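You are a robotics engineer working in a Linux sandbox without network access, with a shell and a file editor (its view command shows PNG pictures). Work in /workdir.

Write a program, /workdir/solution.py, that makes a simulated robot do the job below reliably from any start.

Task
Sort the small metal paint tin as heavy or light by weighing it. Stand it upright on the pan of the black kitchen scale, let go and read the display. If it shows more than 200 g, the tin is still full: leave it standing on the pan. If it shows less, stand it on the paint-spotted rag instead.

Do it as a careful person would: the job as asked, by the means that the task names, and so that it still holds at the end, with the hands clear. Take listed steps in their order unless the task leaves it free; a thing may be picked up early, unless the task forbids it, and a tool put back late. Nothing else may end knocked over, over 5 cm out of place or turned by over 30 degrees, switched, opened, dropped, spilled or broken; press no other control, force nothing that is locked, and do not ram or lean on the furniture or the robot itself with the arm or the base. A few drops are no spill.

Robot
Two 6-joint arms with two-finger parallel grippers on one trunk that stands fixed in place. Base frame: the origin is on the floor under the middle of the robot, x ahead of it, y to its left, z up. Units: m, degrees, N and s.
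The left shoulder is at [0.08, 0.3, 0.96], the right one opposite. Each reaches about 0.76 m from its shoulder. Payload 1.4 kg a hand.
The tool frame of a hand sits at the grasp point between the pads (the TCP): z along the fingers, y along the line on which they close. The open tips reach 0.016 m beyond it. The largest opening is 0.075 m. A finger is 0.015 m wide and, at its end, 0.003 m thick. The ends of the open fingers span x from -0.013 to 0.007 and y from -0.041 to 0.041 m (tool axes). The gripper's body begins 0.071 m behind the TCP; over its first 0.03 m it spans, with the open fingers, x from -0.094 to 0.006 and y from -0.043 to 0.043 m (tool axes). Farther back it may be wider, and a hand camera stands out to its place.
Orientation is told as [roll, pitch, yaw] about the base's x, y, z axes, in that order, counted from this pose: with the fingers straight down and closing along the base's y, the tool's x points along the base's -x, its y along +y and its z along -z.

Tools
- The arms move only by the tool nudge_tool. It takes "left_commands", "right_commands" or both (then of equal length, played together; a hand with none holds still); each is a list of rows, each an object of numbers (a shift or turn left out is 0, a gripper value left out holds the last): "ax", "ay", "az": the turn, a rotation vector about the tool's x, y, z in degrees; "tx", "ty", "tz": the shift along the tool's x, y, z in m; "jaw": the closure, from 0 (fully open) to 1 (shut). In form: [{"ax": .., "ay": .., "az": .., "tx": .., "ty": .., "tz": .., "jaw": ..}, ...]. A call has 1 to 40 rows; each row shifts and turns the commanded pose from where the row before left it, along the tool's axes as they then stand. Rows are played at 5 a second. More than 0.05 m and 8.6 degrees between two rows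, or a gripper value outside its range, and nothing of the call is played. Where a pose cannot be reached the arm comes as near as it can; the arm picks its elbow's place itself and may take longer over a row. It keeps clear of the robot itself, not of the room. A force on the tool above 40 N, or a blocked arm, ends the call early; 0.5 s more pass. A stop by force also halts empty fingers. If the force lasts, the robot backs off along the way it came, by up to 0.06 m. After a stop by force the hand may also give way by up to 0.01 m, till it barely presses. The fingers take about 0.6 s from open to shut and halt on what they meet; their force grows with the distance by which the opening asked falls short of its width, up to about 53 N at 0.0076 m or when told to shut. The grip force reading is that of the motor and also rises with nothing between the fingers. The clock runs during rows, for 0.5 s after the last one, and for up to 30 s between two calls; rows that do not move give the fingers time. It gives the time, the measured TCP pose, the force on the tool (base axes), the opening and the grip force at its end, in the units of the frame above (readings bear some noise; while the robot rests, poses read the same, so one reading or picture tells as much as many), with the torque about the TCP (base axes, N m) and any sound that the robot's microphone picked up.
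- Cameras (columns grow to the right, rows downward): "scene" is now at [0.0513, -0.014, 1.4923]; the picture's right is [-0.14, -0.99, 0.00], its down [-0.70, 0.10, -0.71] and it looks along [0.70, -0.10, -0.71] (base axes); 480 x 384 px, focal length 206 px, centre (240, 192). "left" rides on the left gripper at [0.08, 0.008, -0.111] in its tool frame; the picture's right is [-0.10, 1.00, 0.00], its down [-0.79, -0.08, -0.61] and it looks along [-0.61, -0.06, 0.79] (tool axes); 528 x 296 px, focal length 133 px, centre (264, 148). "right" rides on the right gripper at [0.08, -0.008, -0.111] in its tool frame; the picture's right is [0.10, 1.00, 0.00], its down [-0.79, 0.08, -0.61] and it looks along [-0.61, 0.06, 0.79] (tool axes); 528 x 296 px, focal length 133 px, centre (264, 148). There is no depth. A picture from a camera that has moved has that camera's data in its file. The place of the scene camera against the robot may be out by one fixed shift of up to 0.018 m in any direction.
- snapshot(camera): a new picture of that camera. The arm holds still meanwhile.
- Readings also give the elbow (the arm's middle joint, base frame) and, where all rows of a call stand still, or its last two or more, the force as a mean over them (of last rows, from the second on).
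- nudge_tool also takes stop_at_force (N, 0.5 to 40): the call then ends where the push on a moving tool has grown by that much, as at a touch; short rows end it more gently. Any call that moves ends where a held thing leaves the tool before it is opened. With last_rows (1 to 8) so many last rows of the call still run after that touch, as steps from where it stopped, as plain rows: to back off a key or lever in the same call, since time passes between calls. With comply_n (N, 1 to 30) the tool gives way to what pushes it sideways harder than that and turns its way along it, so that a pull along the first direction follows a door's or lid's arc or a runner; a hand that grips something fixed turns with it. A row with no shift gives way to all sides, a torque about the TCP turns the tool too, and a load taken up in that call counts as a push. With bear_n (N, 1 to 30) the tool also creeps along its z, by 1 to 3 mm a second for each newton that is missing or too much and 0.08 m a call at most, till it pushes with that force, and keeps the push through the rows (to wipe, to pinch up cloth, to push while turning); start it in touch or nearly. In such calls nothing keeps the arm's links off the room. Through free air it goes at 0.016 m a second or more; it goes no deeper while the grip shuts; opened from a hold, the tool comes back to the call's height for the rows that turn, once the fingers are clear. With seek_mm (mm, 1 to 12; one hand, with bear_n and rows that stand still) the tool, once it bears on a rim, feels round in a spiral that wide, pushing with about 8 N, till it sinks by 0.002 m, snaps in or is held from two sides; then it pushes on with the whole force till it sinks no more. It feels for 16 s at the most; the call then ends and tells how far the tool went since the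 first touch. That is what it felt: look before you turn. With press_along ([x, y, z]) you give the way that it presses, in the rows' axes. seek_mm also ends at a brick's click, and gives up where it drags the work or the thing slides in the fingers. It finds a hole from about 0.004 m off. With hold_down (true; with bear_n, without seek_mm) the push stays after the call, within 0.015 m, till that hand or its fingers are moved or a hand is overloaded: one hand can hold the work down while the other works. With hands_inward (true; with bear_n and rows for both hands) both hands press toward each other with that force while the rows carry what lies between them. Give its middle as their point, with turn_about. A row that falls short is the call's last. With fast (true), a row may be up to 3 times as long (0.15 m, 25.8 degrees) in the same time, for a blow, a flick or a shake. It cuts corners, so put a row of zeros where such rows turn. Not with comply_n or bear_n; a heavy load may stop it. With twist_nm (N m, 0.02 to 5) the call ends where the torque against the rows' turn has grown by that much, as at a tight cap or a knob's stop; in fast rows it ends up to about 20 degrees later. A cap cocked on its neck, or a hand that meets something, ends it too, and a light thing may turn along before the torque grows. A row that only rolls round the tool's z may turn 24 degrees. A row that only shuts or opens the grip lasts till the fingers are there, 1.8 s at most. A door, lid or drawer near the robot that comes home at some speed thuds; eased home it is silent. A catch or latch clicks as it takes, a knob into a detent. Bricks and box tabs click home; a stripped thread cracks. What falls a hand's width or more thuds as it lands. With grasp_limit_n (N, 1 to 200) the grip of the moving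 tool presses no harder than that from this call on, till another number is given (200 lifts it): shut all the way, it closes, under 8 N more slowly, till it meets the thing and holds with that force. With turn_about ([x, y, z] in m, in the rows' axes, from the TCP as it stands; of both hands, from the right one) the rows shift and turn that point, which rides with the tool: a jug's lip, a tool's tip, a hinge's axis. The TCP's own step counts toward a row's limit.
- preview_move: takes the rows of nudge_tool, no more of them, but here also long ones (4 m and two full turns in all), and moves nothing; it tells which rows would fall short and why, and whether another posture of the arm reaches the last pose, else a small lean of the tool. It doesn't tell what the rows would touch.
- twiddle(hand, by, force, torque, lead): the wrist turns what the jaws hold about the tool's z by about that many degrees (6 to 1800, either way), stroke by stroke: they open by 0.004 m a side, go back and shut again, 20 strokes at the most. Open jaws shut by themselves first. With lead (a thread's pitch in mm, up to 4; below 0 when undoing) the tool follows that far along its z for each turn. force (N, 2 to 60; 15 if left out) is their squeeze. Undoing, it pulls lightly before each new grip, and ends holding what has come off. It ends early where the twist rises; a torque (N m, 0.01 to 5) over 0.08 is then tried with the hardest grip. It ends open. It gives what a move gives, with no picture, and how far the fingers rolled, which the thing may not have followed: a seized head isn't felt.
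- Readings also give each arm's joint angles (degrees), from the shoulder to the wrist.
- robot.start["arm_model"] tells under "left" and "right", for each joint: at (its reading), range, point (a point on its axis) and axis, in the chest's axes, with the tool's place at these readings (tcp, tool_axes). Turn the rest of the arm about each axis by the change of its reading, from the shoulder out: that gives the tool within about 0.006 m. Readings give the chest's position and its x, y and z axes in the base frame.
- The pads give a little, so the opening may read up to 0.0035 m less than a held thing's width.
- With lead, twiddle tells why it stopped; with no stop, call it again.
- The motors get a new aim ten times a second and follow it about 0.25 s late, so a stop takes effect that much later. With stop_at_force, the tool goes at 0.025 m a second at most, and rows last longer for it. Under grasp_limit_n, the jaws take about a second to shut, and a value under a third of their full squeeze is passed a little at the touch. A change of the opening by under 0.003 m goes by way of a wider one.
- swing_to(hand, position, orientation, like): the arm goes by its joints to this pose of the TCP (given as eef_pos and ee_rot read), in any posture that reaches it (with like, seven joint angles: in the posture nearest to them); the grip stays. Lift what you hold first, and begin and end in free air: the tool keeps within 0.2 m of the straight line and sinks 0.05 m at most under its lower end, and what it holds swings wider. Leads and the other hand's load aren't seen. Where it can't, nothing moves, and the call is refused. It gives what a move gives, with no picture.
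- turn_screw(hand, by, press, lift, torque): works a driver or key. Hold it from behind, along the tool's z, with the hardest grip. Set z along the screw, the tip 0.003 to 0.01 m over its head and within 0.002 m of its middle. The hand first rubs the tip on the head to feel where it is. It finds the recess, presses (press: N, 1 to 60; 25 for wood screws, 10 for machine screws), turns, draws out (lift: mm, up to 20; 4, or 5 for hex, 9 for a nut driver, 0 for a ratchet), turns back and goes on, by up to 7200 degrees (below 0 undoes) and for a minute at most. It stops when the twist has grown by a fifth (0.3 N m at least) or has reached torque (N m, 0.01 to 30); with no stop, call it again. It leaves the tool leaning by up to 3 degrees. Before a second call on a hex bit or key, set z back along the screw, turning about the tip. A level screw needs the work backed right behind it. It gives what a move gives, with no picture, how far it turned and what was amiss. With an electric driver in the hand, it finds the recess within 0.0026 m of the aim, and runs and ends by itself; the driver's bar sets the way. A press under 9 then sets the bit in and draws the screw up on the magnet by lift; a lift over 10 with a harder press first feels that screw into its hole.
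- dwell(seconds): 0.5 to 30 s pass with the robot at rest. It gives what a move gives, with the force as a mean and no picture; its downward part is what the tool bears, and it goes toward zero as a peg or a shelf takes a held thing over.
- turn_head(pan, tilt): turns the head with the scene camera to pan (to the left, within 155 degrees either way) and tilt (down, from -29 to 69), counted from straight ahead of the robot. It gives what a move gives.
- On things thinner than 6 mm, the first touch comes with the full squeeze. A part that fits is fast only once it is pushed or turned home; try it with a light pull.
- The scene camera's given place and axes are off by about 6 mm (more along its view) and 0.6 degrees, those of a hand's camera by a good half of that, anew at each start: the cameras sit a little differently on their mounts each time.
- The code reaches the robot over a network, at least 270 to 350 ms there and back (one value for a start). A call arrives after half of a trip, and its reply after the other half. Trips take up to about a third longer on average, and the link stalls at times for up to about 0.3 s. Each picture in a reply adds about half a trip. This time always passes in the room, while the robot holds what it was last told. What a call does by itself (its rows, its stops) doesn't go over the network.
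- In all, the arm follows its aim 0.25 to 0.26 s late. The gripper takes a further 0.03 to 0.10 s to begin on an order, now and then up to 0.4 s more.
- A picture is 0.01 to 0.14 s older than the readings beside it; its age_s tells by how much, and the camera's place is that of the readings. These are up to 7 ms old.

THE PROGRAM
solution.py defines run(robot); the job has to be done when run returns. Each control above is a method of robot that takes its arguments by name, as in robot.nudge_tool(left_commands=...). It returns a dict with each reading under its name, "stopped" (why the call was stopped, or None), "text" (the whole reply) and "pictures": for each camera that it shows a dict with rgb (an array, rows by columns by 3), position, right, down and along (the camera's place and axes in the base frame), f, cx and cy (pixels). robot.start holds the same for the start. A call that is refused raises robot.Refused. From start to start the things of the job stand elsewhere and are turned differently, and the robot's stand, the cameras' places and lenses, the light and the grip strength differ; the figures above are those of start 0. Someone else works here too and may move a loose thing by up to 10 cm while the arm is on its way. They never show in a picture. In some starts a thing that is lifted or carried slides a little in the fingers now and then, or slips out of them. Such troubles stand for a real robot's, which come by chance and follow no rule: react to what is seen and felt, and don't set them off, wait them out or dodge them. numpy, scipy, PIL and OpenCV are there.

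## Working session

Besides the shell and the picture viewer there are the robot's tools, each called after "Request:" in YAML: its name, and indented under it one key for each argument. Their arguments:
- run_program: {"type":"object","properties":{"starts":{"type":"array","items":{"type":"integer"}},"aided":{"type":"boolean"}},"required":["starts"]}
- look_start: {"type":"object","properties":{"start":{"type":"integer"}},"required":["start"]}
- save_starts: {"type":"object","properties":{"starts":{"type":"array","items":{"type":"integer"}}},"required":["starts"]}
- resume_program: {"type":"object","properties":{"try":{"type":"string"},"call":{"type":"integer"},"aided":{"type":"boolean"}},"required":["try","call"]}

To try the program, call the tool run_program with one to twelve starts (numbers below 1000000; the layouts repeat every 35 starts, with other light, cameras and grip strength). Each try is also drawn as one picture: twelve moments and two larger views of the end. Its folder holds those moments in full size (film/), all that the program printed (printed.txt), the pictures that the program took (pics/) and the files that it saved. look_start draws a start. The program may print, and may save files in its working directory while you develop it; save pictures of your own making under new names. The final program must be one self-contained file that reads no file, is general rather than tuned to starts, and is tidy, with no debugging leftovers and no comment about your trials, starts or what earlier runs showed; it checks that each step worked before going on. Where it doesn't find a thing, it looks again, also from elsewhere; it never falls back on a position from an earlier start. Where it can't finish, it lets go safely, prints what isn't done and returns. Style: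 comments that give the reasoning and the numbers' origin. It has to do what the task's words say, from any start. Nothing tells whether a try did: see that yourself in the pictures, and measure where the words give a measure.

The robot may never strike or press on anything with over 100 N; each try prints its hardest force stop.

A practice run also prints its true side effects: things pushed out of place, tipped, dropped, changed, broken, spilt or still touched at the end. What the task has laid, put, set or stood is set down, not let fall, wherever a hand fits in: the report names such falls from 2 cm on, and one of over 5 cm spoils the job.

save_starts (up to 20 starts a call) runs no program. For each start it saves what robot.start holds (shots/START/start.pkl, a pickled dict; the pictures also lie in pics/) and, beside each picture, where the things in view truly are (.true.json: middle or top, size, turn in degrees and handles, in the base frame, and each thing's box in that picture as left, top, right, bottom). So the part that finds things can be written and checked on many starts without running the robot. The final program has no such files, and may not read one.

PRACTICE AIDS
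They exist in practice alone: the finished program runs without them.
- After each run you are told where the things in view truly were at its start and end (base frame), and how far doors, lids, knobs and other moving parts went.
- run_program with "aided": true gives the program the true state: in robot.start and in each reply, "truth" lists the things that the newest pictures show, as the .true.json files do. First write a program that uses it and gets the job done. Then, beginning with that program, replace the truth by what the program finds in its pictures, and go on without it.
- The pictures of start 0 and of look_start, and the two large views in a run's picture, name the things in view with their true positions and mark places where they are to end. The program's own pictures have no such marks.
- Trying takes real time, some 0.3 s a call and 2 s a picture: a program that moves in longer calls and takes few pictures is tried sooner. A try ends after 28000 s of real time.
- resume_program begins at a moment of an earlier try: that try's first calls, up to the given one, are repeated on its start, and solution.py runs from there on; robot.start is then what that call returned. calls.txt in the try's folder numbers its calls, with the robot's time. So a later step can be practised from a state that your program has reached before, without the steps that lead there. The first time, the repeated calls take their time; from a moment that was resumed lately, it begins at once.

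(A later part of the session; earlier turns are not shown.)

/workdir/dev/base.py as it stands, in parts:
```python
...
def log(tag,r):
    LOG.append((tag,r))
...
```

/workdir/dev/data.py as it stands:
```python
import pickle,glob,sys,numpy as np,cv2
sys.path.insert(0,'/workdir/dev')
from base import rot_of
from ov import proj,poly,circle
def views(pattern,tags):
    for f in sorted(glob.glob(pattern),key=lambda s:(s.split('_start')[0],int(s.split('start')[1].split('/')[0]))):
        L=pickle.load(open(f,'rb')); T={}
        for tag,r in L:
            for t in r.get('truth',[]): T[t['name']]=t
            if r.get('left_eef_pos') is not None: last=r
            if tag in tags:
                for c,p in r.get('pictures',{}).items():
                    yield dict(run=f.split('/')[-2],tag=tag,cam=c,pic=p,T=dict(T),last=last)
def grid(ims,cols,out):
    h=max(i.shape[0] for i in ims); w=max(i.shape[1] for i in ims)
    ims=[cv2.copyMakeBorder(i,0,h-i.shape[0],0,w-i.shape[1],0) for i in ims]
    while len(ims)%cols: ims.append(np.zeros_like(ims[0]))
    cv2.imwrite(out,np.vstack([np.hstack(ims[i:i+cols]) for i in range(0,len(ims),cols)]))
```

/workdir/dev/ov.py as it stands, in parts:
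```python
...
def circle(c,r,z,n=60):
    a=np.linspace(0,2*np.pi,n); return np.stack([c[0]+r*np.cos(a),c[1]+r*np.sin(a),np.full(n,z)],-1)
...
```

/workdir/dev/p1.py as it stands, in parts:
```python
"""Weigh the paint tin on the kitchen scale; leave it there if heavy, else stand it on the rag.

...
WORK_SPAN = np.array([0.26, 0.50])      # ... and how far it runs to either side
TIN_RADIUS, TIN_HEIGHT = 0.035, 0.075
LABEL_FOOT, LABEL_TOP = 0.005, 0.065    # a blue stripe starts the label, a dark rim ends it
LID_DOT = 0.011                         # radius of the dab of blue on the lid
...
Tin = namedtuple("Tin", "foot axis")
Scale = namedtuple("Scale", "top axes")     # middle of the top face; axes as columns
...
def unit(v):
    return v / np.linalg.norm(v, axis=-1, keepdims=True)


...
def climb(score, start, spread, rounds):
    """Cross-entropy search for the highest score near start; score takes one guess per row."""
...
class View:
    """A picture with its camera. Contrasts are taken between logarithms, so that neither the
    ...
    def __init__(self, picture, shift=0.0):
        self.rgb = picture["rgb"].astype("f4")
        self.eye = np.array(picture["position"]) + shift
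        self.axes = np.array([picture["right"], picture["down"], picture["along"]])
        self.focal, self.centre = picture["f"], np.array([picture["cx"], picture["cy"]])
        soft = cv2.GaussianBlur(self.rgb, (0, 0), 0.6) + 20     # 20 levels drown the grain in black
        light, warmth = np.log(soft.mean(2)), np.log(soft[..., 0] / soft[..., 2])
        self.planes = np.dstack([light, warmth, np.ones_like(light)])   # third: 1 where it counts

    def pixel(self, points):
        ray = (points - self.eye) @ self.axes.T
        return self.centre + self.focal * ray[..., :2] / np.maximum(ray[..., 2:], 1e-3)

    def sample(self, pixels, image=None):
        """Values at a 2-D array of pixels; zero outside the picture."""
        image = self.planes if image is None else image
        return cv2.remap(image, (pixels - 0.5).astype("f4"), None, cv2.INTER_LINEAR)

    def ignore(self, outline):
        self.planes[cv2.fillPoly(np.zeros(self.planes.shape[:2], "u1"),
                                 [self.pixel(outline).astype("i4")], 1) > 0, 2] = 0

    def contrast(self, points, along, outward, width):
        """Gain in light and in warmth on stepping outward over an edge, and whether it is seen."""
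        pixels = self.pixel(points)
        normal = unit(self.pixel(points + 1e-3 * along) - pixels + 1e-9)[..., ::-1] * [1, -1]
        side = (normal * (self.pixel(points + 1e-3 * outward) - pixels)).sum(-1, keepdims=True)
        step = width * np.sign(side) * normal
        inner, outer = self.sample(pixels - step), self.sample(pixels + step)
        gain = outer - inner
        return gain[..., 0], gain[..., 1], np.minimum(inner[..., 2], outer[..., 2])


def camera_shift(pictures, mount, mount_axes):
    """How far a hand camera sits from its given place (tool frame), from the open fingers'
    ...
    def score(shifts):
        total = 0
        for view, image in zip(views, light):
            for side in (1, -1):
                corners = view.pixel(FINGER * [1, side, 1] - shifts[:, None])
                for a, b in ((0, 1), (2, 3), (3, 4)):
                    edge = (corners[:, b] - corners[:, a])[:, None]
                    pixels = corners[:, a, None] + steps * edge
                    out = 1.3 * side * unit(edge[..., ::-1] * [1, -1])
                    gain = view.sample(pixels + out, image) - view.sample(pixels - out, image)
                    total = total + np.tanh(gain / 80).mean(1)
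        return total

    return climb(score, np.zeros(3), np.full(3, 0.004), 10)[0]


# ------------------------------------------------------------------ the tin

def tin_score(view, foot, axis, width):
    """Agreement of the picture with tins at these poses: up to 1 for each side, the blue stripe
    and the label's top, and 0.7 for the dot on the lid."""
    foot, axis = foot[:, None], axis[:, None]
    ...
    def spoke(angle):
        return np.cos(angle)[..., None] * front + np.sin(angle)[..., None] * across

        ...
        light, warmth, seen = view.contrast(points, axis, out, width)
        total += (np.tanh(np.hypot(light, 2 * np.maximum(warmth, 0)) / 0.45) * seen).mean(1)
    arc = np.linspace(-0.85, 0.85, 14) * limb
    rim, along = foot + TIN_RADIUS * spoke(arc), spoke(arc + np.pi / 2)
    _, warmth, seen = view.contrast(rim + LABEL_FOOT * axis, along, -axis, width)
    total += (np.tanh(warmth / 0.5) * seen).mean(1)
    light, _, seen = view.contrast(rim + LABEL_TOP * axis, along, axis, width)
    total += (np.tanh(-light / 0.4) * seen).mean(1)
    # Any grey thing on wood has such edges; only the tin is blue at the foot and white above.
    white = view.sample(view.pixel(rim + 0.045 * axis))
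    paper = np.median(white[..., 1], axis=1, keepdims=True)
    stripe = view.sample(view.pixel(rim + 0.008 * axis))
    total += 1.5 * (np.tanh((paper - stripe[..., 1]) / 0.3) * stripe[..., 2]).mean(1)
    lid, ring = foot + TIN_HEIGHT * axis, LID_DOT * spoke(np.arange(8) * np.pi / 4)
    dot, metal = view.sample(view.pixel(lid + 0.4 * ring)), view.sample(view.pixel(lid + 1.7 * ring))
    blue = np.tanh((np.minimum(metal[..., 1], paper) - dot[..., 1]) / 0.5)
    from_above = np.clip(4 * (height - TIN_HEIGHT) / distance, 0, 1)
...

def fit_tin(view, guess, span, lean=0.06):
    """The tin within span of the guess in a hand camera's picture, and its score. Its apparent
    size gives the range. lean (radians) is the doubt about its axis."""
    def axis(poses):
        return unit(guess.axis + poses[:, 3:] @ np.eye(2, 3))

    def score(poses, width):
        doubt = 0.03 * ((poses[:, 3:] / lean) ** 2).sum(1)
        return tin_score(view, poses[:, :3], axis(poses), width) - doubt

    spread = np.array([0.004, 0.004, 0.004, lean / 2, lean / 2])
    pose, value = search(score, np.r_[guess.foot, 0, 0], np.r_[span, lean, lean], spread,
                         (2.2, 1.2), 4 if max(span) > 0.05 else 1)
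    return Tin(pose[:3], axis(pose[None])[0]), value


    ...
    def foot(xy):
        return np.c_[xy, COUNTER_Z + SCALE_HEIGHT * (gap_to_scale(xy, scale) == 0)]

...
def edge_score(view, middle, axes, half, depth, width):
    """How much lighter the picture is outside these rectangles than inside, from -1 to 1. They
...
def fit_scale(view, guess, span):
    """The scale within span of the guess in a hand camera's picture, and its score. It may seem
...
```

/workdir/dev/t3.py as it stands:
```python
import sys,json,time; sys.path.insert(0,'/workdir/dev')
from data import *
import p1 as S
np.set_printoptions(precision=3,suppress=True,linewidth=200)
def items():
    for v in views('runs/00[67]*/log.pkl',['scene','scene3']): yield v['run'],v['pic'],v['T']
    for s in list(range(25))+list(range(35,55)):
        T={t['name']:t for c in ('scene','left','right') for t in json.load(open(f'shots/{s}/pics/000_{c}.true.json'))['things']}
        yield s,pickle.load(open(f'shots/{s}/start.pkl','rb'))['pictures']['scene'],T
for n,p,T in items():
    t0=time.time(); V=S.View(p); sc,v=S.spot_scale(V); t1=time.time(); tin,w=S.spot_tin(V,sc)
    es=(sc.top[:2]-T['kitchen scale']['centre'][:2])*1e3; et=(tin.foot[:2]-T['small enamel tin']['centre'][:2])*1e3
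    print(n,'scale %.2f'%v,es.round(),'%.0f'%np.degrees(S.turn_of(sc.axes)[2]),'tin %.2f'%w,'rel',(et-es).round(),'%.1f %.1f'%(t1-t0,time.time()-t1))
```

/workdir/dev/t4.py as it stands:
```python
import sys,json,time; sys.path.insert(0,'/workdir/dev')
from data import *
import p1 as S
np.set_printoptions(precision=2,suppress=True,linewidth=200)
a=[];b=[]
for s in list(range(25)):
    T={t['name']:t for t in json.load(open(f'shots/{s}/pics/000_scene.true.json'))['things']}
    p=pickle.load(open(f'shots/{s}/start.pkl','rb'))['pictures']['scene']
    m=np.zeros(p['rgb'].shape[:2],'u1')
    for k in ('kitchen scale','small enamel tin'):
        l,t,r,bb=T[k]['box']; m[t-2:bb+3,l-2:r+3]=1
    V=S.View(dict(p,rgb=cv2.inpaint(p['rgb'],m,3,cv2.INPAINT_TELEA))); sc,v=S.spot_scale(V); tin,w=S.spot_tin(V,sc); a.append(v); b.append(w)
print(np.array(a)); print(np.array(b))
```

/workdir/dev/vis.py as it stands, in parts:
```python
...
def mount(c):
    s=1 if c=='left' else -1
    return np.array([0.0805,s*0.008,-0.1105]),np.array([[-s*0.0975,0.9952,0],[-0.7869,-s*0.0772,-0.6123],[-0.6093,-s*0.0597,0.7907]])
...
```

View /workdir/view/a.png

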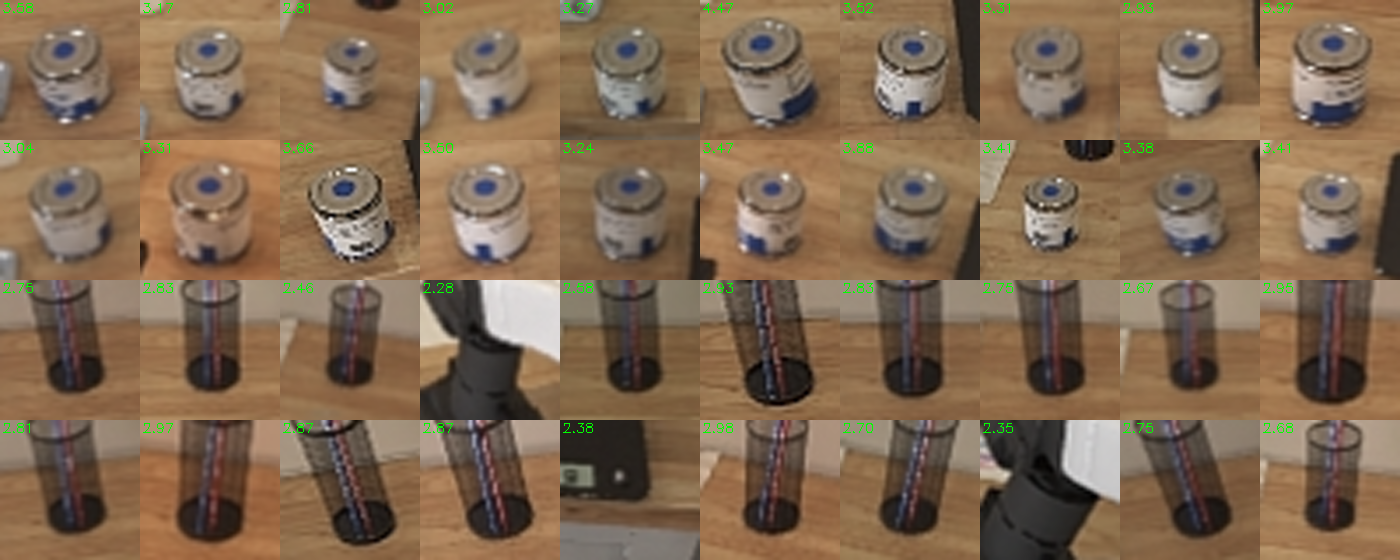

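```bash
cd /workdir; python - <<'E'
s=open('dev/p1.py').read()
old=s[s.index("    # Any grey thing on wood"):s.index("def fit_tin")]
new='''    # A mesh pot or a finger has such edges too, but is dark where the label is white.
    white = np.median(view.sample(view.pixel(rim + 0.045 * axis)), axis=1)
    total *= 0.5 + 0.5 * np.tanh((white[:, 0] - view.usual_light + 0.5) / 0.2)
    lid, ring = foot + TIN_HEIGHT * axis, LID_DOT * spoke(np.arange(8) * np.pi / 4)
    dot, metal = view.sample(view.pixel(lid + 0.4 * ring)), view.sample(view.pixel(lid + 1.7 * ring))
    blue = np.tanh((np.minimum(metal[..., 1], white[:, 1:2]) - dot[..., 1]) / 0.4)
    from_above = np.clip(4 * (height - TIN_HEIGHT) / distance, 0, 1)
    return total + 1.5 * (blue * dot[..., 2] * from_above).mean(1)


'''
s=s.replace(old,new)
s=s.replace("""        self.planes = np.dstack(""","""        self.usual_light = np.median(light)
        self.planes = np.dstack(""")
open('dev/p1.py','w').write(s)
E
python dev/t4.py | tail -1; python dev/t3.py | sed 's/.*tin /tin /' | cut -c1-26 | paste - - - - 
cat > dev/t7.py <<'E'
import sys,json,time; sys.path.insert(0,'/workdir/dev')
from data import *
import p1 as S, vis
np.set_printoptions(precision=0,suppress=True,linewidth=200)
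rng=np.random.default_rng(1); last=None
for v in views('runs/00[67]*/log.pkl',['above','near','over','out','read','scale','mouth','in','shut','lift']):
    if v['cam']=='scene': continue
    c=v['cam']; at,ax=vis.mount(c)
    if last!=v['run']:
        st=pickle.load(open(f"shots/{v['run'].split('start')[1]}/start.pkl",'rb'))['pictures'][c]
        sh=S.camera_shift([st],at,ax); last=v['run']; print(last)
    R=np.array([v['pic'][k] for k in ('right','down','along')]).T@ax
    V=S.View(v['pic'],R@sh); t=np.array(v['T']['small enamel tin']['centre'])-[0,0,.035]
    o=[]
    for k in range(2):
        off=rng.uniform(-.08,.08,3)*[1,1,0]*k+[0,0,.01]
        tin,w=S.fit_tin(V,S.Tin(t+off,S.UP),np.array([.12,.12,.025]) if k else np.array([.02,.02,.02]))
        o.append('tin %.2f %s'%(w,(tin.foot-t)*1e3))
        if k==0:
            fr=S.unit((V.eye-tin.foot)*[1,1,0]); ac=np.cross(S.UP,fr); a=np.linspace(-1,1,14)[:,None]
            wl=np.median(V.sample(V.pixel(tin.foot+.035*(np.cos(a)*fr+np.sin(a)*ac)+[0,0,.045])[None])[...,0])-V.usual_light
            m=np.zeros(V.rgb.shape[:2],'u1'); P=np.vstack([circle(tin.foot,.04,tin.foot[2]+z) for z in (-.003,.08)]); cv2.fillConvexPoly(m,cv2.convexHull(V.pixel(P).astype('i4')),1)
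    V=S.View(dict(v['pic'],rgb=cv2.inpaint(v['pic']['rgb'],m,3,cv2.INPAINT_TELEA)),R@sh)
    print('  ',v['tag'],' | '.join(o),'white %.2f'%wl,'neg %.2f'%S.fit_tin(V,S.Tin(t,S.UP),np.array([.12,.12,.025]))[1])
E
python dev/t7.py
```

```text
[1.93 2.06 1.97 1.98 1.93 1.81 1.91 1.89 1.84 1.89 2.05 1.86 2.   1.75 1.87 1.8  2.07 1.95 2.08 2.08 1.92 1.95 1.79 1.71 1.93]
tin 3.94 rel [-2. -3.] 0.9	tin 3.71 rel [-3.  0.] 0.7	tin 3.73 rel [-0.  1.] 1.0	tin 3.88 rel [-1.  0.] 0.8
tin 3.82 rel [-1. -3.] 1.0	tin 3.82 rel [-1.  1.] 1.0	tin 3.23 rel [-1. -2.] 0.7	tin 3.56 rel [-3.  2.] 0.8
tin 3.77 rel [1. 1.] 0.8 0	tin 4.29 rel [3. 5.] 1.1 1	tin 4.09 rel [-1.  5.] 1.0	tin 3.69 rel [-2.  0.] 0.8
tin 3.62 rel [-5.  1.] 0.8	tin 4.09 rel [0. 2.] 0.8 0	tin 3.64 rel [-1. -2.] 0.8	tin 3.56 rel [0. 1.] 0.8 0
tin 4.30 rel [ 1. -3.] 0.8	tin 4.06 rel [0. 2.] 1.0 0	tin 3.80 rel [-0. -1.] 1.0	tin 3.76 rel [ 1. -0.] 1.0
tin 4.03 rel [-3.  0.] 1.0	tin 3.98 rel [-4. -4.] 1.0	tin 3.72 rel [-4. -2.] 1.0	tin 3.71 rel [-4. -1.] 1.0
tin 4.15 rel [ 3. -1.] 1.0	tin 3.95 rel [1. 1.] 0.9 0	tin 4.42 rel [1. 4.] 0.8 0	tin 4.02 rel [ 0. -1.] 0.7
tin 3.47 rel [-2. -3.] 1.0	tin 4.01 rel [2. 2.] 0.8 0	tin 3.72 rel [-1.  2.] 0.7	tin 3.38 rel [-3. -3.] 0.7
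tin 3.82 rel [ 1. -1.] 0.8	tin 4.16 rel [-2. -5.] 0.8	tin 3.40 rel [-4.  1.] 0.8	tin 4.13 rel [-2.  3.] 0.8
tin 3.79 rel [0. 1.] 0.8 0	tin 4.18 rel [0. 0.] 0.9 0	tin 4.20 rel [-0. -3.] 1.0	tin 3.95 rel [-1. -4.] 0.7
tin 3.78 rel [-1. -1.] 0.7	tin 4.30 rel [-2. -0.] 0.7	tin 4.12 rel [ 1. -1.] 0.7	tin 3.90 rel [ 0. -0.] 0.8
tin 4.00 rel [-6.  0.] 0.7	tin 3.75 rel [-3. -0.] 0.7	tin 3.45 rel [-8. -5.] 0.7	tin 4.09 rel [1. 1.] 1.2 0
tin 4.11 rel [-5.  3.] 0.8			
006_start1
   above tin 4.00 [ 4. -3. 16.] | tin 3.99 [ 4. -3. 16.] white 0.40 neg 1.67
   near tin 2.63 [-1. -5. 14.] | tin 2.64 [-0. -5. 14.] white 0.20 neg 1.88
   scale tin 2.46 [ 33. -13.  -1.] | tin 2.47 [ 34. -13.  -1.] white -0.01 neg 1.51
   above tin 3.74 [-5.  5. 13.] | tin 3.74 [-5.  5. 13.] white 0.10 neg 1.55
   near tin 2.15 [-4.  6. 12.] | tin 2.14 [-4.  6. 12.] white 0.02 neg 1.77
   scale tin 2.85 [ 9. -5. 21.] | tin 2.84 [ 9. -6. 21.] white 0.02 neg 1.08
006_start2
   above tin 4.31 [12. -4. 20.] | tin 4.31 [12. -4. 19.] white 0.32 neg 1.45
   near tin 2.77 [ 2. -7. 18.] | tin 2.77 [ 2. -7. 18.] white 0.08 neg 1.25
   scale tin 4.04 [ -6. -11.  19.] | tin 4.04 [ -5. -11.  19.] white 0.19 neg 1.18
006_start4
   above tin 4.21 [ 3. -5.  7.] | tin 4.21 [ 3. -5.  7.] white 0.30 neg 1.61
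   near tin 2.77 [ 4. -3.  8.] | tin 2.76 [ 4. -3.  7.] white 0.14 neg 2.05
   above tin 3.74 [-16.  14.  19.] | tin 3.74 [-16.  14.  19.] white 0.11 neg 1.34
   near tin 2.19 [-23.  11.  16.] | tin 2.38 [-58. -45.  33.] white -0.06 neg 1.44
   scale tin 2.38 [-9.  9. -7.] | tin 2.38 [-9.  8. -7.] white -0.02 neg 0.90
006_start6
   above tin 4.38 [  2. -10.   7.] | tin 4.38 [  1. -10.   7.] white 0.39 neg 1.05
   near tin 2.94 [ 2. -3.  8.] | tin 2.94 [ 2. -3.  8.] white 0.26 neg 1.48
   above tin 3.95 [-9.  2.  7.] | tin 3.95 [-9.  2.  7.] white 0.14 neg 1.18
   near tin 2.26 [-4. -2.  7.] | tin 1.73 [104. 110.  32.] white -0.16 neg 1.56
   scale tin 4.08 [-5. -3. 10.] | tin 4.08 [-5. -3. 10.] white -0.03 neg 1.25
006_start9
   above tin 4.19 [ 1. -8. -1.] | tin 4.19 [ 1. -9. -1.] white 0.37 neg 1.80
   near tin 2.76 [ 1. -1.  3.] | tin 2.76 [ 1. -1.  3.] white 0.19 neg 1.80
   above tin 4.00 [6. 2. 9.] | tin 4.01 [6. 2. 9.] white -0.08 neg 1.28
   near tin 2.58 [ 0.  3. 12.] | tin 2.57 [ 0.  3. 12.] white -0.13 neg 1.51
   scale tin 3.44 [-1. -8.  3.] | tin 3.44 [-1. -8.  3.] white -0.09 neg 1.33
006_start11
   above tin 3.59 [ 1. -2. 13.] | tin 3.59 [ 1. -2. 13.] white 0.37 neg 1.15
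   near tin 2.10 [ 3.  1. 10.] | tin 2.10 [ 3.  1. 10.] white 0.04 neg 1.23
   scale tin -0.00 [-17. -10.   4.] | tin 1.52 [179. -67.  10.] white -5.08 neg 1.45
006_start14
   above tin 4.20 [ 0.  1. -2.] | tin 4.19 [-0.  1. -1.] white 0.32 neg 1.65
   near tin 2.69 [ 4. -2.  0.] | tin 2.69 [ 4. -2.  0.] white 0.27 neg 2.02
   scale tin 3.84 [-3.  1.  2.] | tin 3.84 [-3.  1.  2.] white 0.20 neg 1.45
   above tin 3.69 [-6.  8. 22.] | tin 3.69 [-6.  8. 22.] white 0.05 neg 1.35
   near tin 2.15 [-8.  7. 20.] | tin 2.20 [74. 95. -1.] white -0.05 neg 1.56
   scale tin 2.95 [-1.  4. 24.] | tin 2.95 [-1.  4. 24.] white -0.04 neg 1.02
006_start15
   above tin 3.73 [12.  2. 23.] | tin 3.73 [12.  2. 24.] white 0.32 neg 1.57
   near tin 2.30 [ 1. -2. 19.] | tin 2.30 [ 1. -2. 19.] white -0.07 neg 1.14
   scale tin 2.57 [30. -8.  8.] | tin 2.28 [54.  8. -5.] white -0.14 neg 1.43
007_start0
   above tin 3.51 [-10.   5.   2.] | tin 3.51 [-10.   5.   2.] white 0.06 neg 1.45
   near tin 2.43 [-2.  1.  4.] | tin 2.43 [-2.  1.  4.] white 0.01 neg 1.68
   near tin 2.10 [-2.  1.  4.] | tin 2.09 [-2.  2.  4.] white 0.05 neg 1.70
   mouth tin 2.17 [-2. -0.  4.] | tin 1.70 [29. 20. -3.] white -0.23 neg 1.88
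   in tin 2.34 [-4. -1.  4.] | tin 2.34 [-4. -1.  4.] white -0.08 neg 1.97
   shut tin 2.43 [-5. -4.  4.] | tin 2.43 [-5. -4.  4.] white -0.12 neg 1.83
   lift tin 2.42 [-5. -3.  6.] | tin 2.43 [-4. -2.  6.] white -0.08 neg 1.69
   over tin 2.59 [-2.  0.  3.] | tin 2.59 [-3.  0.  3.] white -0.05 neg 1.45
   out tin 2.36 [-2.  0.  3.] | tin 2.36 [-2.  0.  3.] white -0.21 neg 1.80
   read tin 3.86 [-5.  4.  1.] | tin 3.86 [-5.  4.  1.] white -0.04 neg 1.51
007_start4
   above tin 3.74 [-2. 21. 26.] | tin 3.74 [-3. 20. 26.] white 0.11 neg 1.44
   near tin 2.14 [-10.  15.  21.] | tin 2.14 [-10.  16.  21.] white 0.02 neg 1.54
   near tin 2.10 [-11.  17.  22.] | tin 2.10 [-10.  17.  22.] white 0.04 neg 1.60
   mouth tin 1.97 [-6. 20. 20.] | tin 1.97 [-6. 20. 20.] white -0.24 neg 1.50
   mouth tin 2.06 [-12.  14.  22.] | tin 1.91 [-6. 18. 20.] white -0.28 neg 1.37
   mouth tin 2.00 [-11.  13.  23.] | tin 1.70 [31. 39.  2.] white -0.28 neg 1.55
   mouth tin 2.00 [-10.  13.  23.] | tin 2.00 [-10.  13.  23.] white -0.28 neg 1.51
   in tin 2.66 [-8. 12. 20.] | tin 2.59 [-8. 12. 21.] white -0.02 neg 1.39
   shut tin 2.73 [-9. 12. 20.] | tin 2.72 [-9. 12. 20.] white -0.03 neg 1.38
   lift tin 3.11 [-3. 13. 16.] | tin 3.11 [-3. 13. 16.] white -0.00 neg 1.48
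   over tin -0.00 [12.  8.  3.] | tin 0.93 [163.  18.  25.] white -4.96 neg 0.95
   out tin -0.00 [12.  8.  3.] | tin 0.88 [125.  62.  -6.] white -4.88 neg 1.32
   read tin 0.52 [ 24. -19.   5.] | tin 1.17 [ 66. -18. -12.] white -0.02 neg 1.01
```

```bash
cd /workdir; cat > dev/t8.py <<'E'
import sys,json,time; sys.path.insert(0,'/workdir/dev')
from data import *
import p1 as S, vis
last=None; ims=[]
for i,v in enumerate(views('runs/00[67]*/log.pkl',['near','mouth','shut'])):
    c=v['cam']; at,ax=vis.mount(c)
    if i not in (1,4,6,10,11,13,15,16,17,19,20,24): continue
    st=pickle.load(open(f"shots/{v['run'].split('start')[1]}/start.pkl",'rb'))['pictures'][c]
    sh=S.camera_shift([st],at,ax)
    R=np.array([v['pic'][k] for k in ('right','down','along')]).T@ax
    V=S.View(v['pic'],R@sh); t=np.array(v['T']['small enamel tin']['centre'])-[0,0,.025]
    tin,w=S.fit_tin(V,S.Tin(t,S.UP),np.array([.02,.02,.02]))
    k=3; im=cv2.resize(v['pic']['rgb'][:,:,::-1],None,fx=k,fy=k,interpolation=cv2.INTER_CUBIC)
    e1=S.unit(np.cross(tin.axis,[1,0,0.])); e2=np.cross(tin.axis,e1); a=np.linspace(0,6.283,40)[:,None]
    for z,r in ((0,.036),(.005,.035),(.065,.035),(.075,.0355)):
        for u in V.pixel(tin.foot+z*tin.axis+r*(np.cos(a)*e1+np.sin(a)*e2)): cv2.circle(im,tuple(np.round(u*k-.5).astype(int)),1,(0,255,0),-1)
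    u=V.pixel(tin.foot+[0,0,.04])*k; im=cv2.getRectSubPix(im,(380,360),tuple(u))[::-1,::-1].copy(); cv2.putText(im,'%s %s %.2f'%(v['run'][4:],v['tag'],w),(2,14),0,.5,(0,0,255)); ims.append(im)
grid(ims,4,'view/a.png')
E
python dev/t8.py
```

```text
(no output)
```

View /workdir/view/a.png

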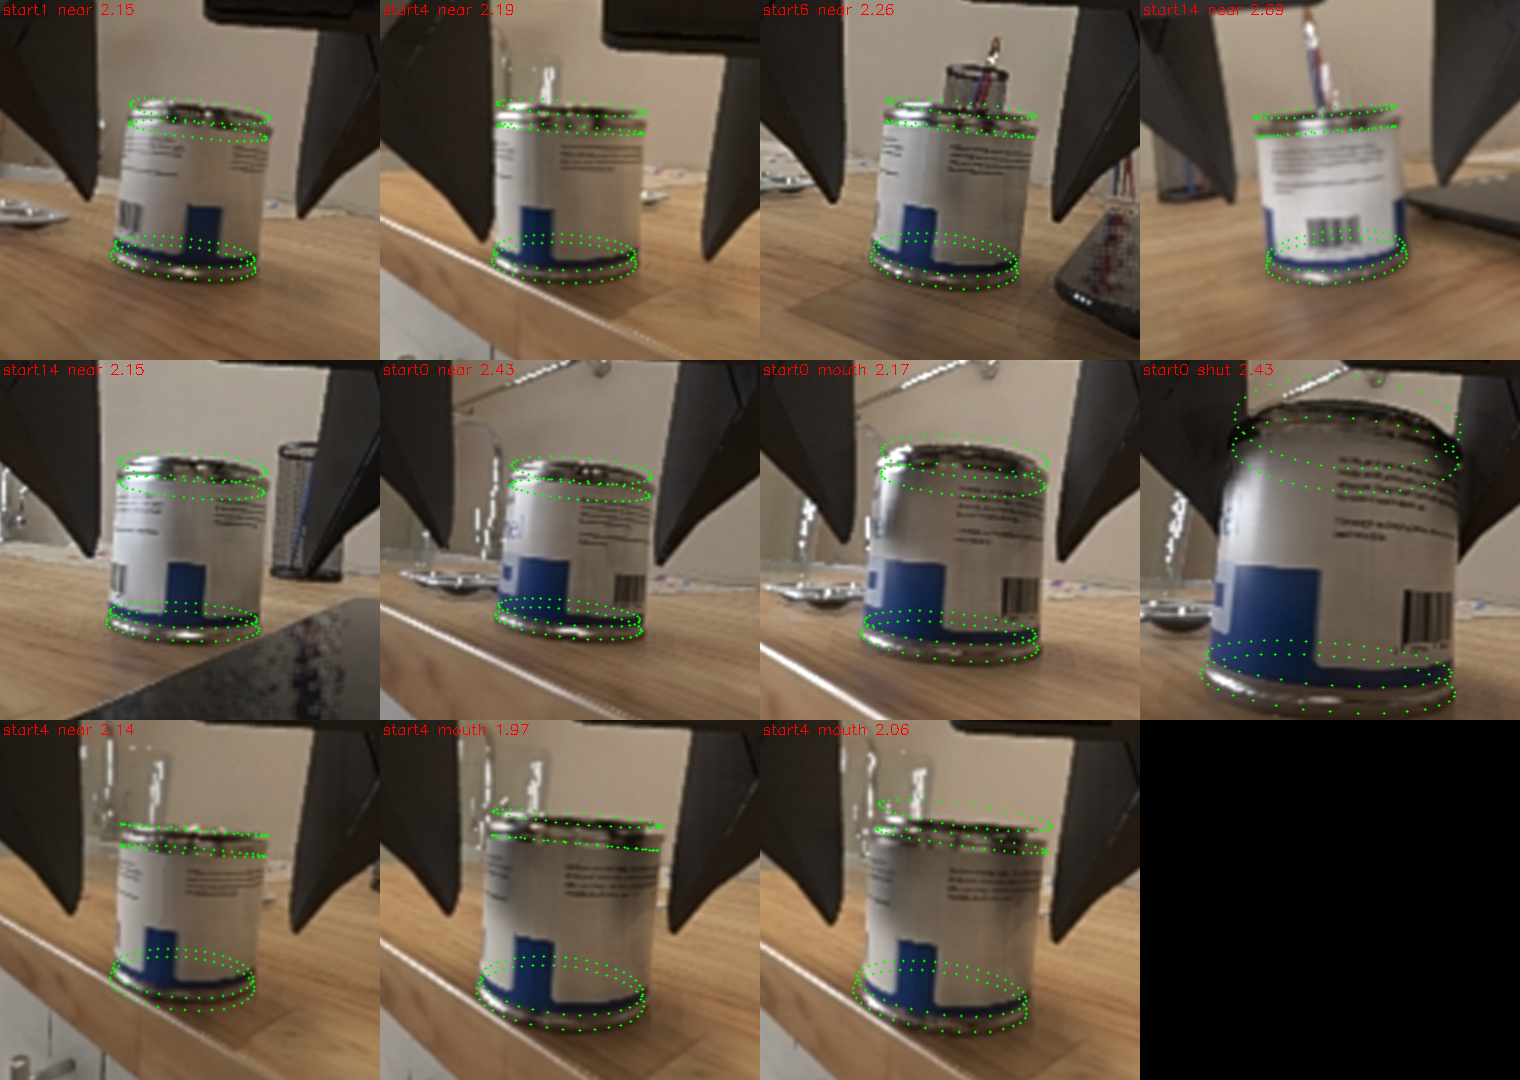

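```bash
cd /workdir; python - <<'E'
s=open('dev/p1.py').read()
old=s[s.index("    total = 0\n    limb"):s.index("    # A mesh pot or")]
new='''    total = 0
    limb = np.arccos(np.minimum(TIN_RADIUS / distance, 0.9))
    levels = np.r_[STRIPE[0] + 0.001, STRIPE[1] - 0.001, np.linspace(0.013, LABEL_TOP + 0.003, 12)]
    for side in (1, -1):
        out = spoke(side * limb)
        light, warmth, seen = view.contrast(foot + TIN_RADIUS * out + levels[:, None] * axis, axis, out, width)
        total += (np.tanh(np.hypot(light, 2 * np.maximum(warmth, 0)) / 0.45) * seen).mean(1)
        total += 0.5 * (np.tanh(warmth / 0.5) * seen)[:, :2].mean(1)     # the stripe's ends
    arc = np.linspace(-0.85, 0.85, 14) * limb
    rim, along = TIN_RADIUS * spoke(arc), spoke(arc + np.pi / 2)
    _, warmth, seen = view.contrast(foot + rim + STRIPE[0] * axis, along, -axis, width)
    total += (np.tanh(warmth / 0.5) * seen).mean(1)
    light, _, seen = view.contrast(foot + rim + STRIPE[1] * axis, along, axis, width)
    total += 0.5 * (np.tanh(light / 0.5) * seen).mean(1)
    light, _, seen = view.contrast(foot + rim + LABEL_TOP * axis, along, axis, width)
    total += (np.tanh(-light / 0.4) * seen).mean(1)
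    skyline = np.sign(TIN_HEIGHT - height)[..., None] * rim      # from above it is the far rim
    light, _, seen = view.contrast(foot + skyline + TIN_HEIGHT * axis, along, axis, width)
    total += 0.7 * (np.tanh(light / 0.5) * seen).mean(1)
'''
s=s.replace(old,new).replace("view.pixel(rim + 0.045","view.pixel(foot + rim + 0.045")
s=s.replace("LABEL_FOOT, LABEL_TOP = 0.005, 0.065    #","STRIPE, LABEL_TOP = (0.005, 0.0095), 0.065  #")
open('dev/p1.py','w').write(s)
E
cat > dev/t9.py <<'E'
import sys,json,time; sys.path.insert(0,'/workdir/dev')
from data import *
import p1 as S, vis
np.set_printoptions(precision=2,suppress=True,linewidth=200)
D=[]
for i,v in enumerate(views('runs/00[67]*/log.pkl',['near','mouth','shut','in','lift','out'])):
    c=v['cam']; at,ax=vis.mount(c)
    st=pickle.load(open(f"shots/{v['run'].split('start')[1]}/start.pkl",'rb'))['pictures'][c]
    R=np.array([v['pic'][k] for k in ('right','down','along')]).T@ax
    V=S.View(v['pic'],R@S.camera_shift([st],at,ax)); t=np.array(v['T']['small enamel tin']['centre'])-[0,0,.025]
    tin,w=S.fit_tin(V,S.Tin(t,S.UP),np.array([.02,.02,.02]))
    if w>1.5: D.append((V,np.r_[tin.foot,tin.axis[:2]]))
def tot():
    o=[]
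    for V,q in D: o.append(S.climb(lambda g:S.tin_score(V,g[:,:3],S.unit(np.c_[g[:,3:],np.ones(len(g))]),1.2),q,np.array([.002]*3+[.015]*2),8)[1])
    return np.mean(o)
for it in range(2):
  for name,vals in (('TIN_HEIGHT',[.071,.072,.073,.074,.075]),('LABEL_TOP',[.063,.064,.065,.066,.067]),('STRIPE',[(.005,.0085),(.005,.009),(.005,.0095),(.005,.01),(.005,.0105)])):
    r=[]
    for x in vals: setattr(S,name,x); r.append(tot())
    setattr(S,name,vals[int(np.argmax(r))]); print(name,np.array(r),getattr(S,name))
E
python dev/t9.py
```

```text
TIN_HEIGHT [3.38 3.49 3.5  3.45 3.36] 0.073
LABEL_TOP [3.39 3.47 3.5  3.44 3.26] 0.065
STRIPE [3.51 3.51 3.5  3.48 3.45] (0.005, 0.009)
TIN_HEIGHT [3.39 3.5  3.51 3.47 3.38] 0.073
LABEL_TOP [3.41 3.48 3.51 3.45 3.28] 0.065
STRIPE [3.51 3.51 3.5  3.48 3.45] (0.005, 0.009)
```

```bash
cd /workdir; sed -i 's/TIN_RADIUS, TIN_HEIGHT = 0.035, 0.075/TIN_RADIUS, TIN_HEIGHT = 0.035, 0.073/; s/(0.005, 0.0095), 0.065/(0.005, 0.009), 0.065/' dev/p1.py; python dev/t7.py | grep -v -E "scale|above"; python dev/t4.py | tail -1; python dev/t3.py | sed 's/.*tin /tin /' | cut -c5-22 | paste - - - - - - -
```

```text
006_start1
   near tin 3.77 [-1. -5. 13.] | tin 3.77 [-1. -5. 14.] white 0.19 neg 1.28
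   near tin 3.27 [-3.  7. 12.] | tin 3.27 [-3.  7. 12.] white 0.02 neg 1.51
006_start2
   near tin 3.82 [ 1. -8. 18.] | tin 3.82 [ 1. -8. 17.] white 0.10 neg 1.16
006_start4
   near tin 4.25 [ 4. -3.  8.] | tin 4.25 [ 4. -3.  8.] white 0.14 neg 1.58
   near tin 3.23 [-23.  11.  16.] | tin 3.23 [-23.  11.  16.] white -0.05 neg 1.47
006_start6
   near tin 4.54 [ 2. -3.  8.] | tin 4.54 [ 2. -3.  8.] white 0.26 neg 1.77
   near tin 3.28 [-4. -1.  6.] | tin 3.28 [-4. -1.  7.] white -0.15 neg 1.37
006_start9
   near tin 4.09 [ 0. -1.  3.] | tin 4.09 [ 0. -1.  3.] white 0.19 neg 1.52
   near tin 3.55 [-0.  3. 12.] | tin 3.56 [-0.  3. 12.] white -0.12 neg 1.79
006_start11
   near tin 3.06 [ 3.  0. 10.] | tin 3.06 [ 3.  1. 10.] white 0.04 neg 1.27
006_start14
   near tin 4.02 [ 4. -2.  2.] | tin 4.02 [ 5. -3.  2.] white 0.30 neg 1.23
   near tin 3.31 [-7.  8. 20.] | tin 3.31 [-7.  8. 19.] white -0.05 neg 1.55
006_start15
   near tin 3.19 [ 1. -2. 19.] | tin 3.20 [ 1. -2. 19.] white -0.07 neg 1.09
007_start0
   near tin 3.48 [-2.  2.  4.] | tin 3.48 [-2.  2.  4.] white 0.01 neg 1.79
   near tin 3.16 [-1.  2.  4.] | tin 3.16 [-1.  2.  4.] white 0.05 neg 1.73
   mouth tin 3.18 [-2.  1.  4.] | tin 3.18 [-2.  1.  4.] white -0.23 neg 2.17
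   in tin 3.69 [-3. -1.  3.] | tin 3.69 [-3. -1.  3.] white -0.08 neg 2.33
   shut tin 3.68 [-3. -1.  2.] | tin 3.68 [-3. -1.  2.] white -0.08 neg 2.22
   lift tin 3.63 [-5. -3.  5.] | tin 3.64 [-5. -3.  5.] white -0.14 neg 2.18
   over tin 3.76 [-4.  0.  2.] | tin 3.76 [-4.  0.  2.] white -0.05 neg 1.43
   out tin 3.45 [-3.  0.  2.] | tin 3.45 [-3.  0.  2.] white -0.20 neg 1.25
   read tin 4.07 [0. 1. 0.] | tin 4.33 [-9.  2.  2.] white -0.08 neg 1.81
007_start4
   near tin 3.33 [-5. 21. 22.] | tin 3.33 [-5. 21. 22.] white 0.02 neg 1.42
   near tin 3.20 [-7. 21. 23.] | tin 3.20 [-7. 21. 23.] white 0.05 neg 1.67
   mouth tin 3.14 [-7. 20. 19.] | tin 3.14 [-7. 20. 19.] white -0.20 neg 1.37
   mouth tin 3.06 [-6. 19. 19.] | tin 3.05 [-6. 19. 19.] white -0.23 neg 1.43
   mouth tin 3.03 [-5. 17. 19.] | tin 2.37 [31. 39.  4.] white -0.22 neg 1.67
   mouth tin 3.00 [-4. 18. 18.] | tin 3.00 [-4. 18. 18.] white -0.21 neg 1.39
   in tin 3.34 [-8. 12. 20.] | tin 2.56 [ 48. 127.  31.] white -0.03 neg 1.32
   shut tin 3.35 [-8. 12. 20.] | tin 3.34 [-8. 12. 20.] white -0.03 neg 1.52
   lift tin 3.98 [-1. 17. 18.] | tin 3.98 [-1. 17. 18.] white -0.05 neg 1.48
   over tin -0.00 [12.  8.  3.] | tin 1.22 [ 178. -167.   13.] white -4.96 neg 1.06
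   out tin -0.00 [12.  8.  3.] | tin 1.18 [116.  92.  11.] white -4.88 neg 1.18
   read tin 0.51 [ 22. -23.   7.] | tin 1.38 [140. 117.  -2.] white -0.04 neg 1.12
[2.16 2.34 2.24 2.26 2.21 2.28 2.25 2.2  2.11 2.18 2.31 2.02 2.41 2.07 2.24 2.   2.4  2.27 2.46 2.32 2.28 2.3  2.1  1.96 2.22]
4.35 rel [-0. -2.]	3.92 rel [-3.  1.]	4.27 rel [1. 2.] 0	4.29 rel [0. 1.] 0	4.17 rel [ 0. -2.]	4.54 rel [-0.  1.]	3.60 rel [ 0. -1.]
4.10 rel [-2.  2.]	4.27 rel [1. 2.] 0	4.96 rel [4. 5.] 0	4.68 rel [0. 5.] 0	4.26 rel [-0.  1.]	4.02 rel [-3.  2.]	4.58 rel [2. 2.] 0
4.32 rel [-1. -1.]	4.26 rel [1. 1.] 0	5.04 rel [ 2. -2.]	4.75 rel [1. 3.] 0	4.31 rel [1. 0.] 1	4.16 rel [3. 1.] 1	4.40 rel [-2.  0.]
4.52 rel [-4. -4.]	4.09 rel [-3. -1.]	4.14 rel [-3. -1.]	4.66 rel [ 4. -1.]	4.38 rel [2. 1.] 0	4.78 rel [2. 4.] 0	4.64 rel [ 1. -0.]
3.78 rel [-2. -2.]	4.42 rel [3. 3.] 1	4.27 rel [0. 3.] 1	3.78 rel [-1. -2.]	4.33 rel [ 2. -0.]	4.84 rel [-2. -4.]	3.83 rel [-2.  2.]
4.64 rel [-0.  3.]	4.33 rel [1. 2.] 0	4.82 rel [2. 1.] 0	4.78 rel [ 1. -3.]	4.68 rel [-0. -4.]	4.32 rel [ 1. -0.]	5.02 rel [-1.  1.]
4.87 rel [ 2. -0.]	4.48 rel [1. 0.] 0	4.50 rel [-6.  1.]	4.13 rel [-1. -0.]	3.90 rel [-8. -5.]	4.50 rel [3. 2.] 0	4.60 rel [-4.  4.]
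```

```bash
cd /workdir; python - <<'E'
s=open('dev/p1.py').read()
old=s[s.index("    def ignore("):s.index("    def contrast(")]
s=s.replace(old,'')
open('dev/p1.py','w').write(s)
E
cat > dev/t10.py <<'E'
import sys,json,time; sys.path.insert(0,'/workdir/dev')
from data import *
import p1 as S, vis
from scipy.spatial.transform import Rotation
np.set_printoptions(precision=1,suppress=True,linewidth=200)
ims=[]
for i,v in enumerate(views('runs/00[67]*/log.pkl',['scale','out'])):
    c=v['cam']; V=S.View(v['pic']); s=np.array(v['T']['kitchen scale']['centre'])+[0,0,.009]
    sc,u=S.fit_scale(V,S.Scale(s+[0,0,.01],np.eye(3)),np.array([.03,.03,.02]))
    def sco(g):
        out=[]
        for q in g:
            out.append(-S.edge_score(V,(sc.top+sc.axes@[q[0],q[1],0])[None],sc.axes[None],q[2:4],0,1.)[0])
        return np.array(out)
    q,w=S.climb(sco,[-.087,0,.0125,.031],np.full(4,.0015),5); print(v['run'],'%.2f %.2f'%(u,w),q*1e3)
    x,y=np.meshgrid(np.linspace(.018,-.018,108),np.linspace(.04,-.04,240),indexing='ij')
    P=sc.top+np.dstack([x+S.DISPLAY_X,y,0*x])@sc.axes.T
    ims.append(V.sample(V.pixel(P),V.rgb)[:,:,::-1].astype('u1'))
grid(ims,4,'view/a.png')
E
python dev/t10.py
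```

```text
006_start1 1.02 0.90 [-89.5  -0.7  14.   34.4]
006_start1 1.03 0.88 [-87.1   0.1  12.8  31.4]
006_start2 1.06 0.91 [-87.   -0.1  13.   32.6]
006_start4 1.09 0.86 [-86.9   0.3  13.   31.3]
006_start6 1.05 0.89 [-86.9   0.3  12.7  31. ]
006_start9 1.09 0.91 [-87.2   0.4  12.6  31. ]
006_start11 1.00 0.84 [-86.9   0.   13.3  32.5]
006_start14 0.94 0.86 [-86.6  -0.4  13.3  32.7]
006_start14 1.01 0.90 [-86.8   0.1  12.8  31.3]
006_start15 0.99 0.85 [-87.   -0.3  13.4  32.5]
007_start0 0.84 0.83 [-87.    0.2  12.6  31.2]
007_start4 0.87 0.76 [-87.    0.4  13.1  31.3]
```

View /workdir/view/a.png

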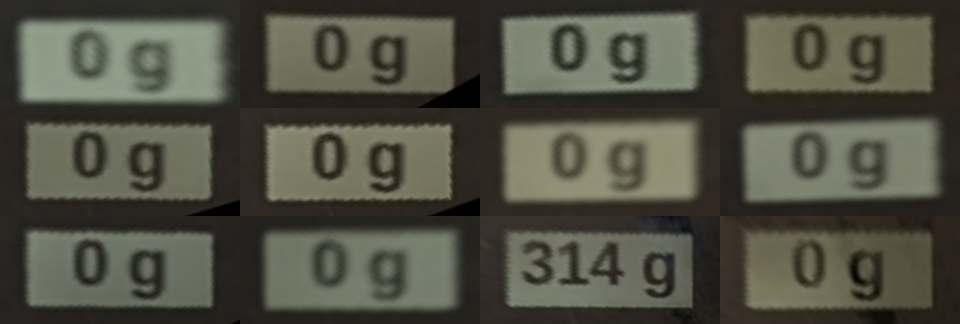

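```bash
cd /workdir; cat > dev/t11.py <<'E'
import sys,json,time; sys.path.insert(0,'/workdir/dev')
from data import *
import p1 as S
ims=[]
P=[v['pic'] for v in views('runs/007*/log.pkl',['scene3'])]+[pickle.load(open(f'shots/{s}/start.pkl','rb'))['pictures']['scene'] for s in (1,2,3,5,6,9,11,12,14,17)]
x,y=np.meshgrid(np.arange(1.15,.4,-.004),np.arange(.8,-.7,-.004),indexing='ij')
for p in P:
    V=S.View(p); ims.append(V.sample(V.pixel(np.dstack([x,y,0*x+.87])),V.rgb)[:,:,::-1].astype('u1'))
grid(ims,4,'view/a.png')
E
python dev/t11.py
```

```text
(no output)
```

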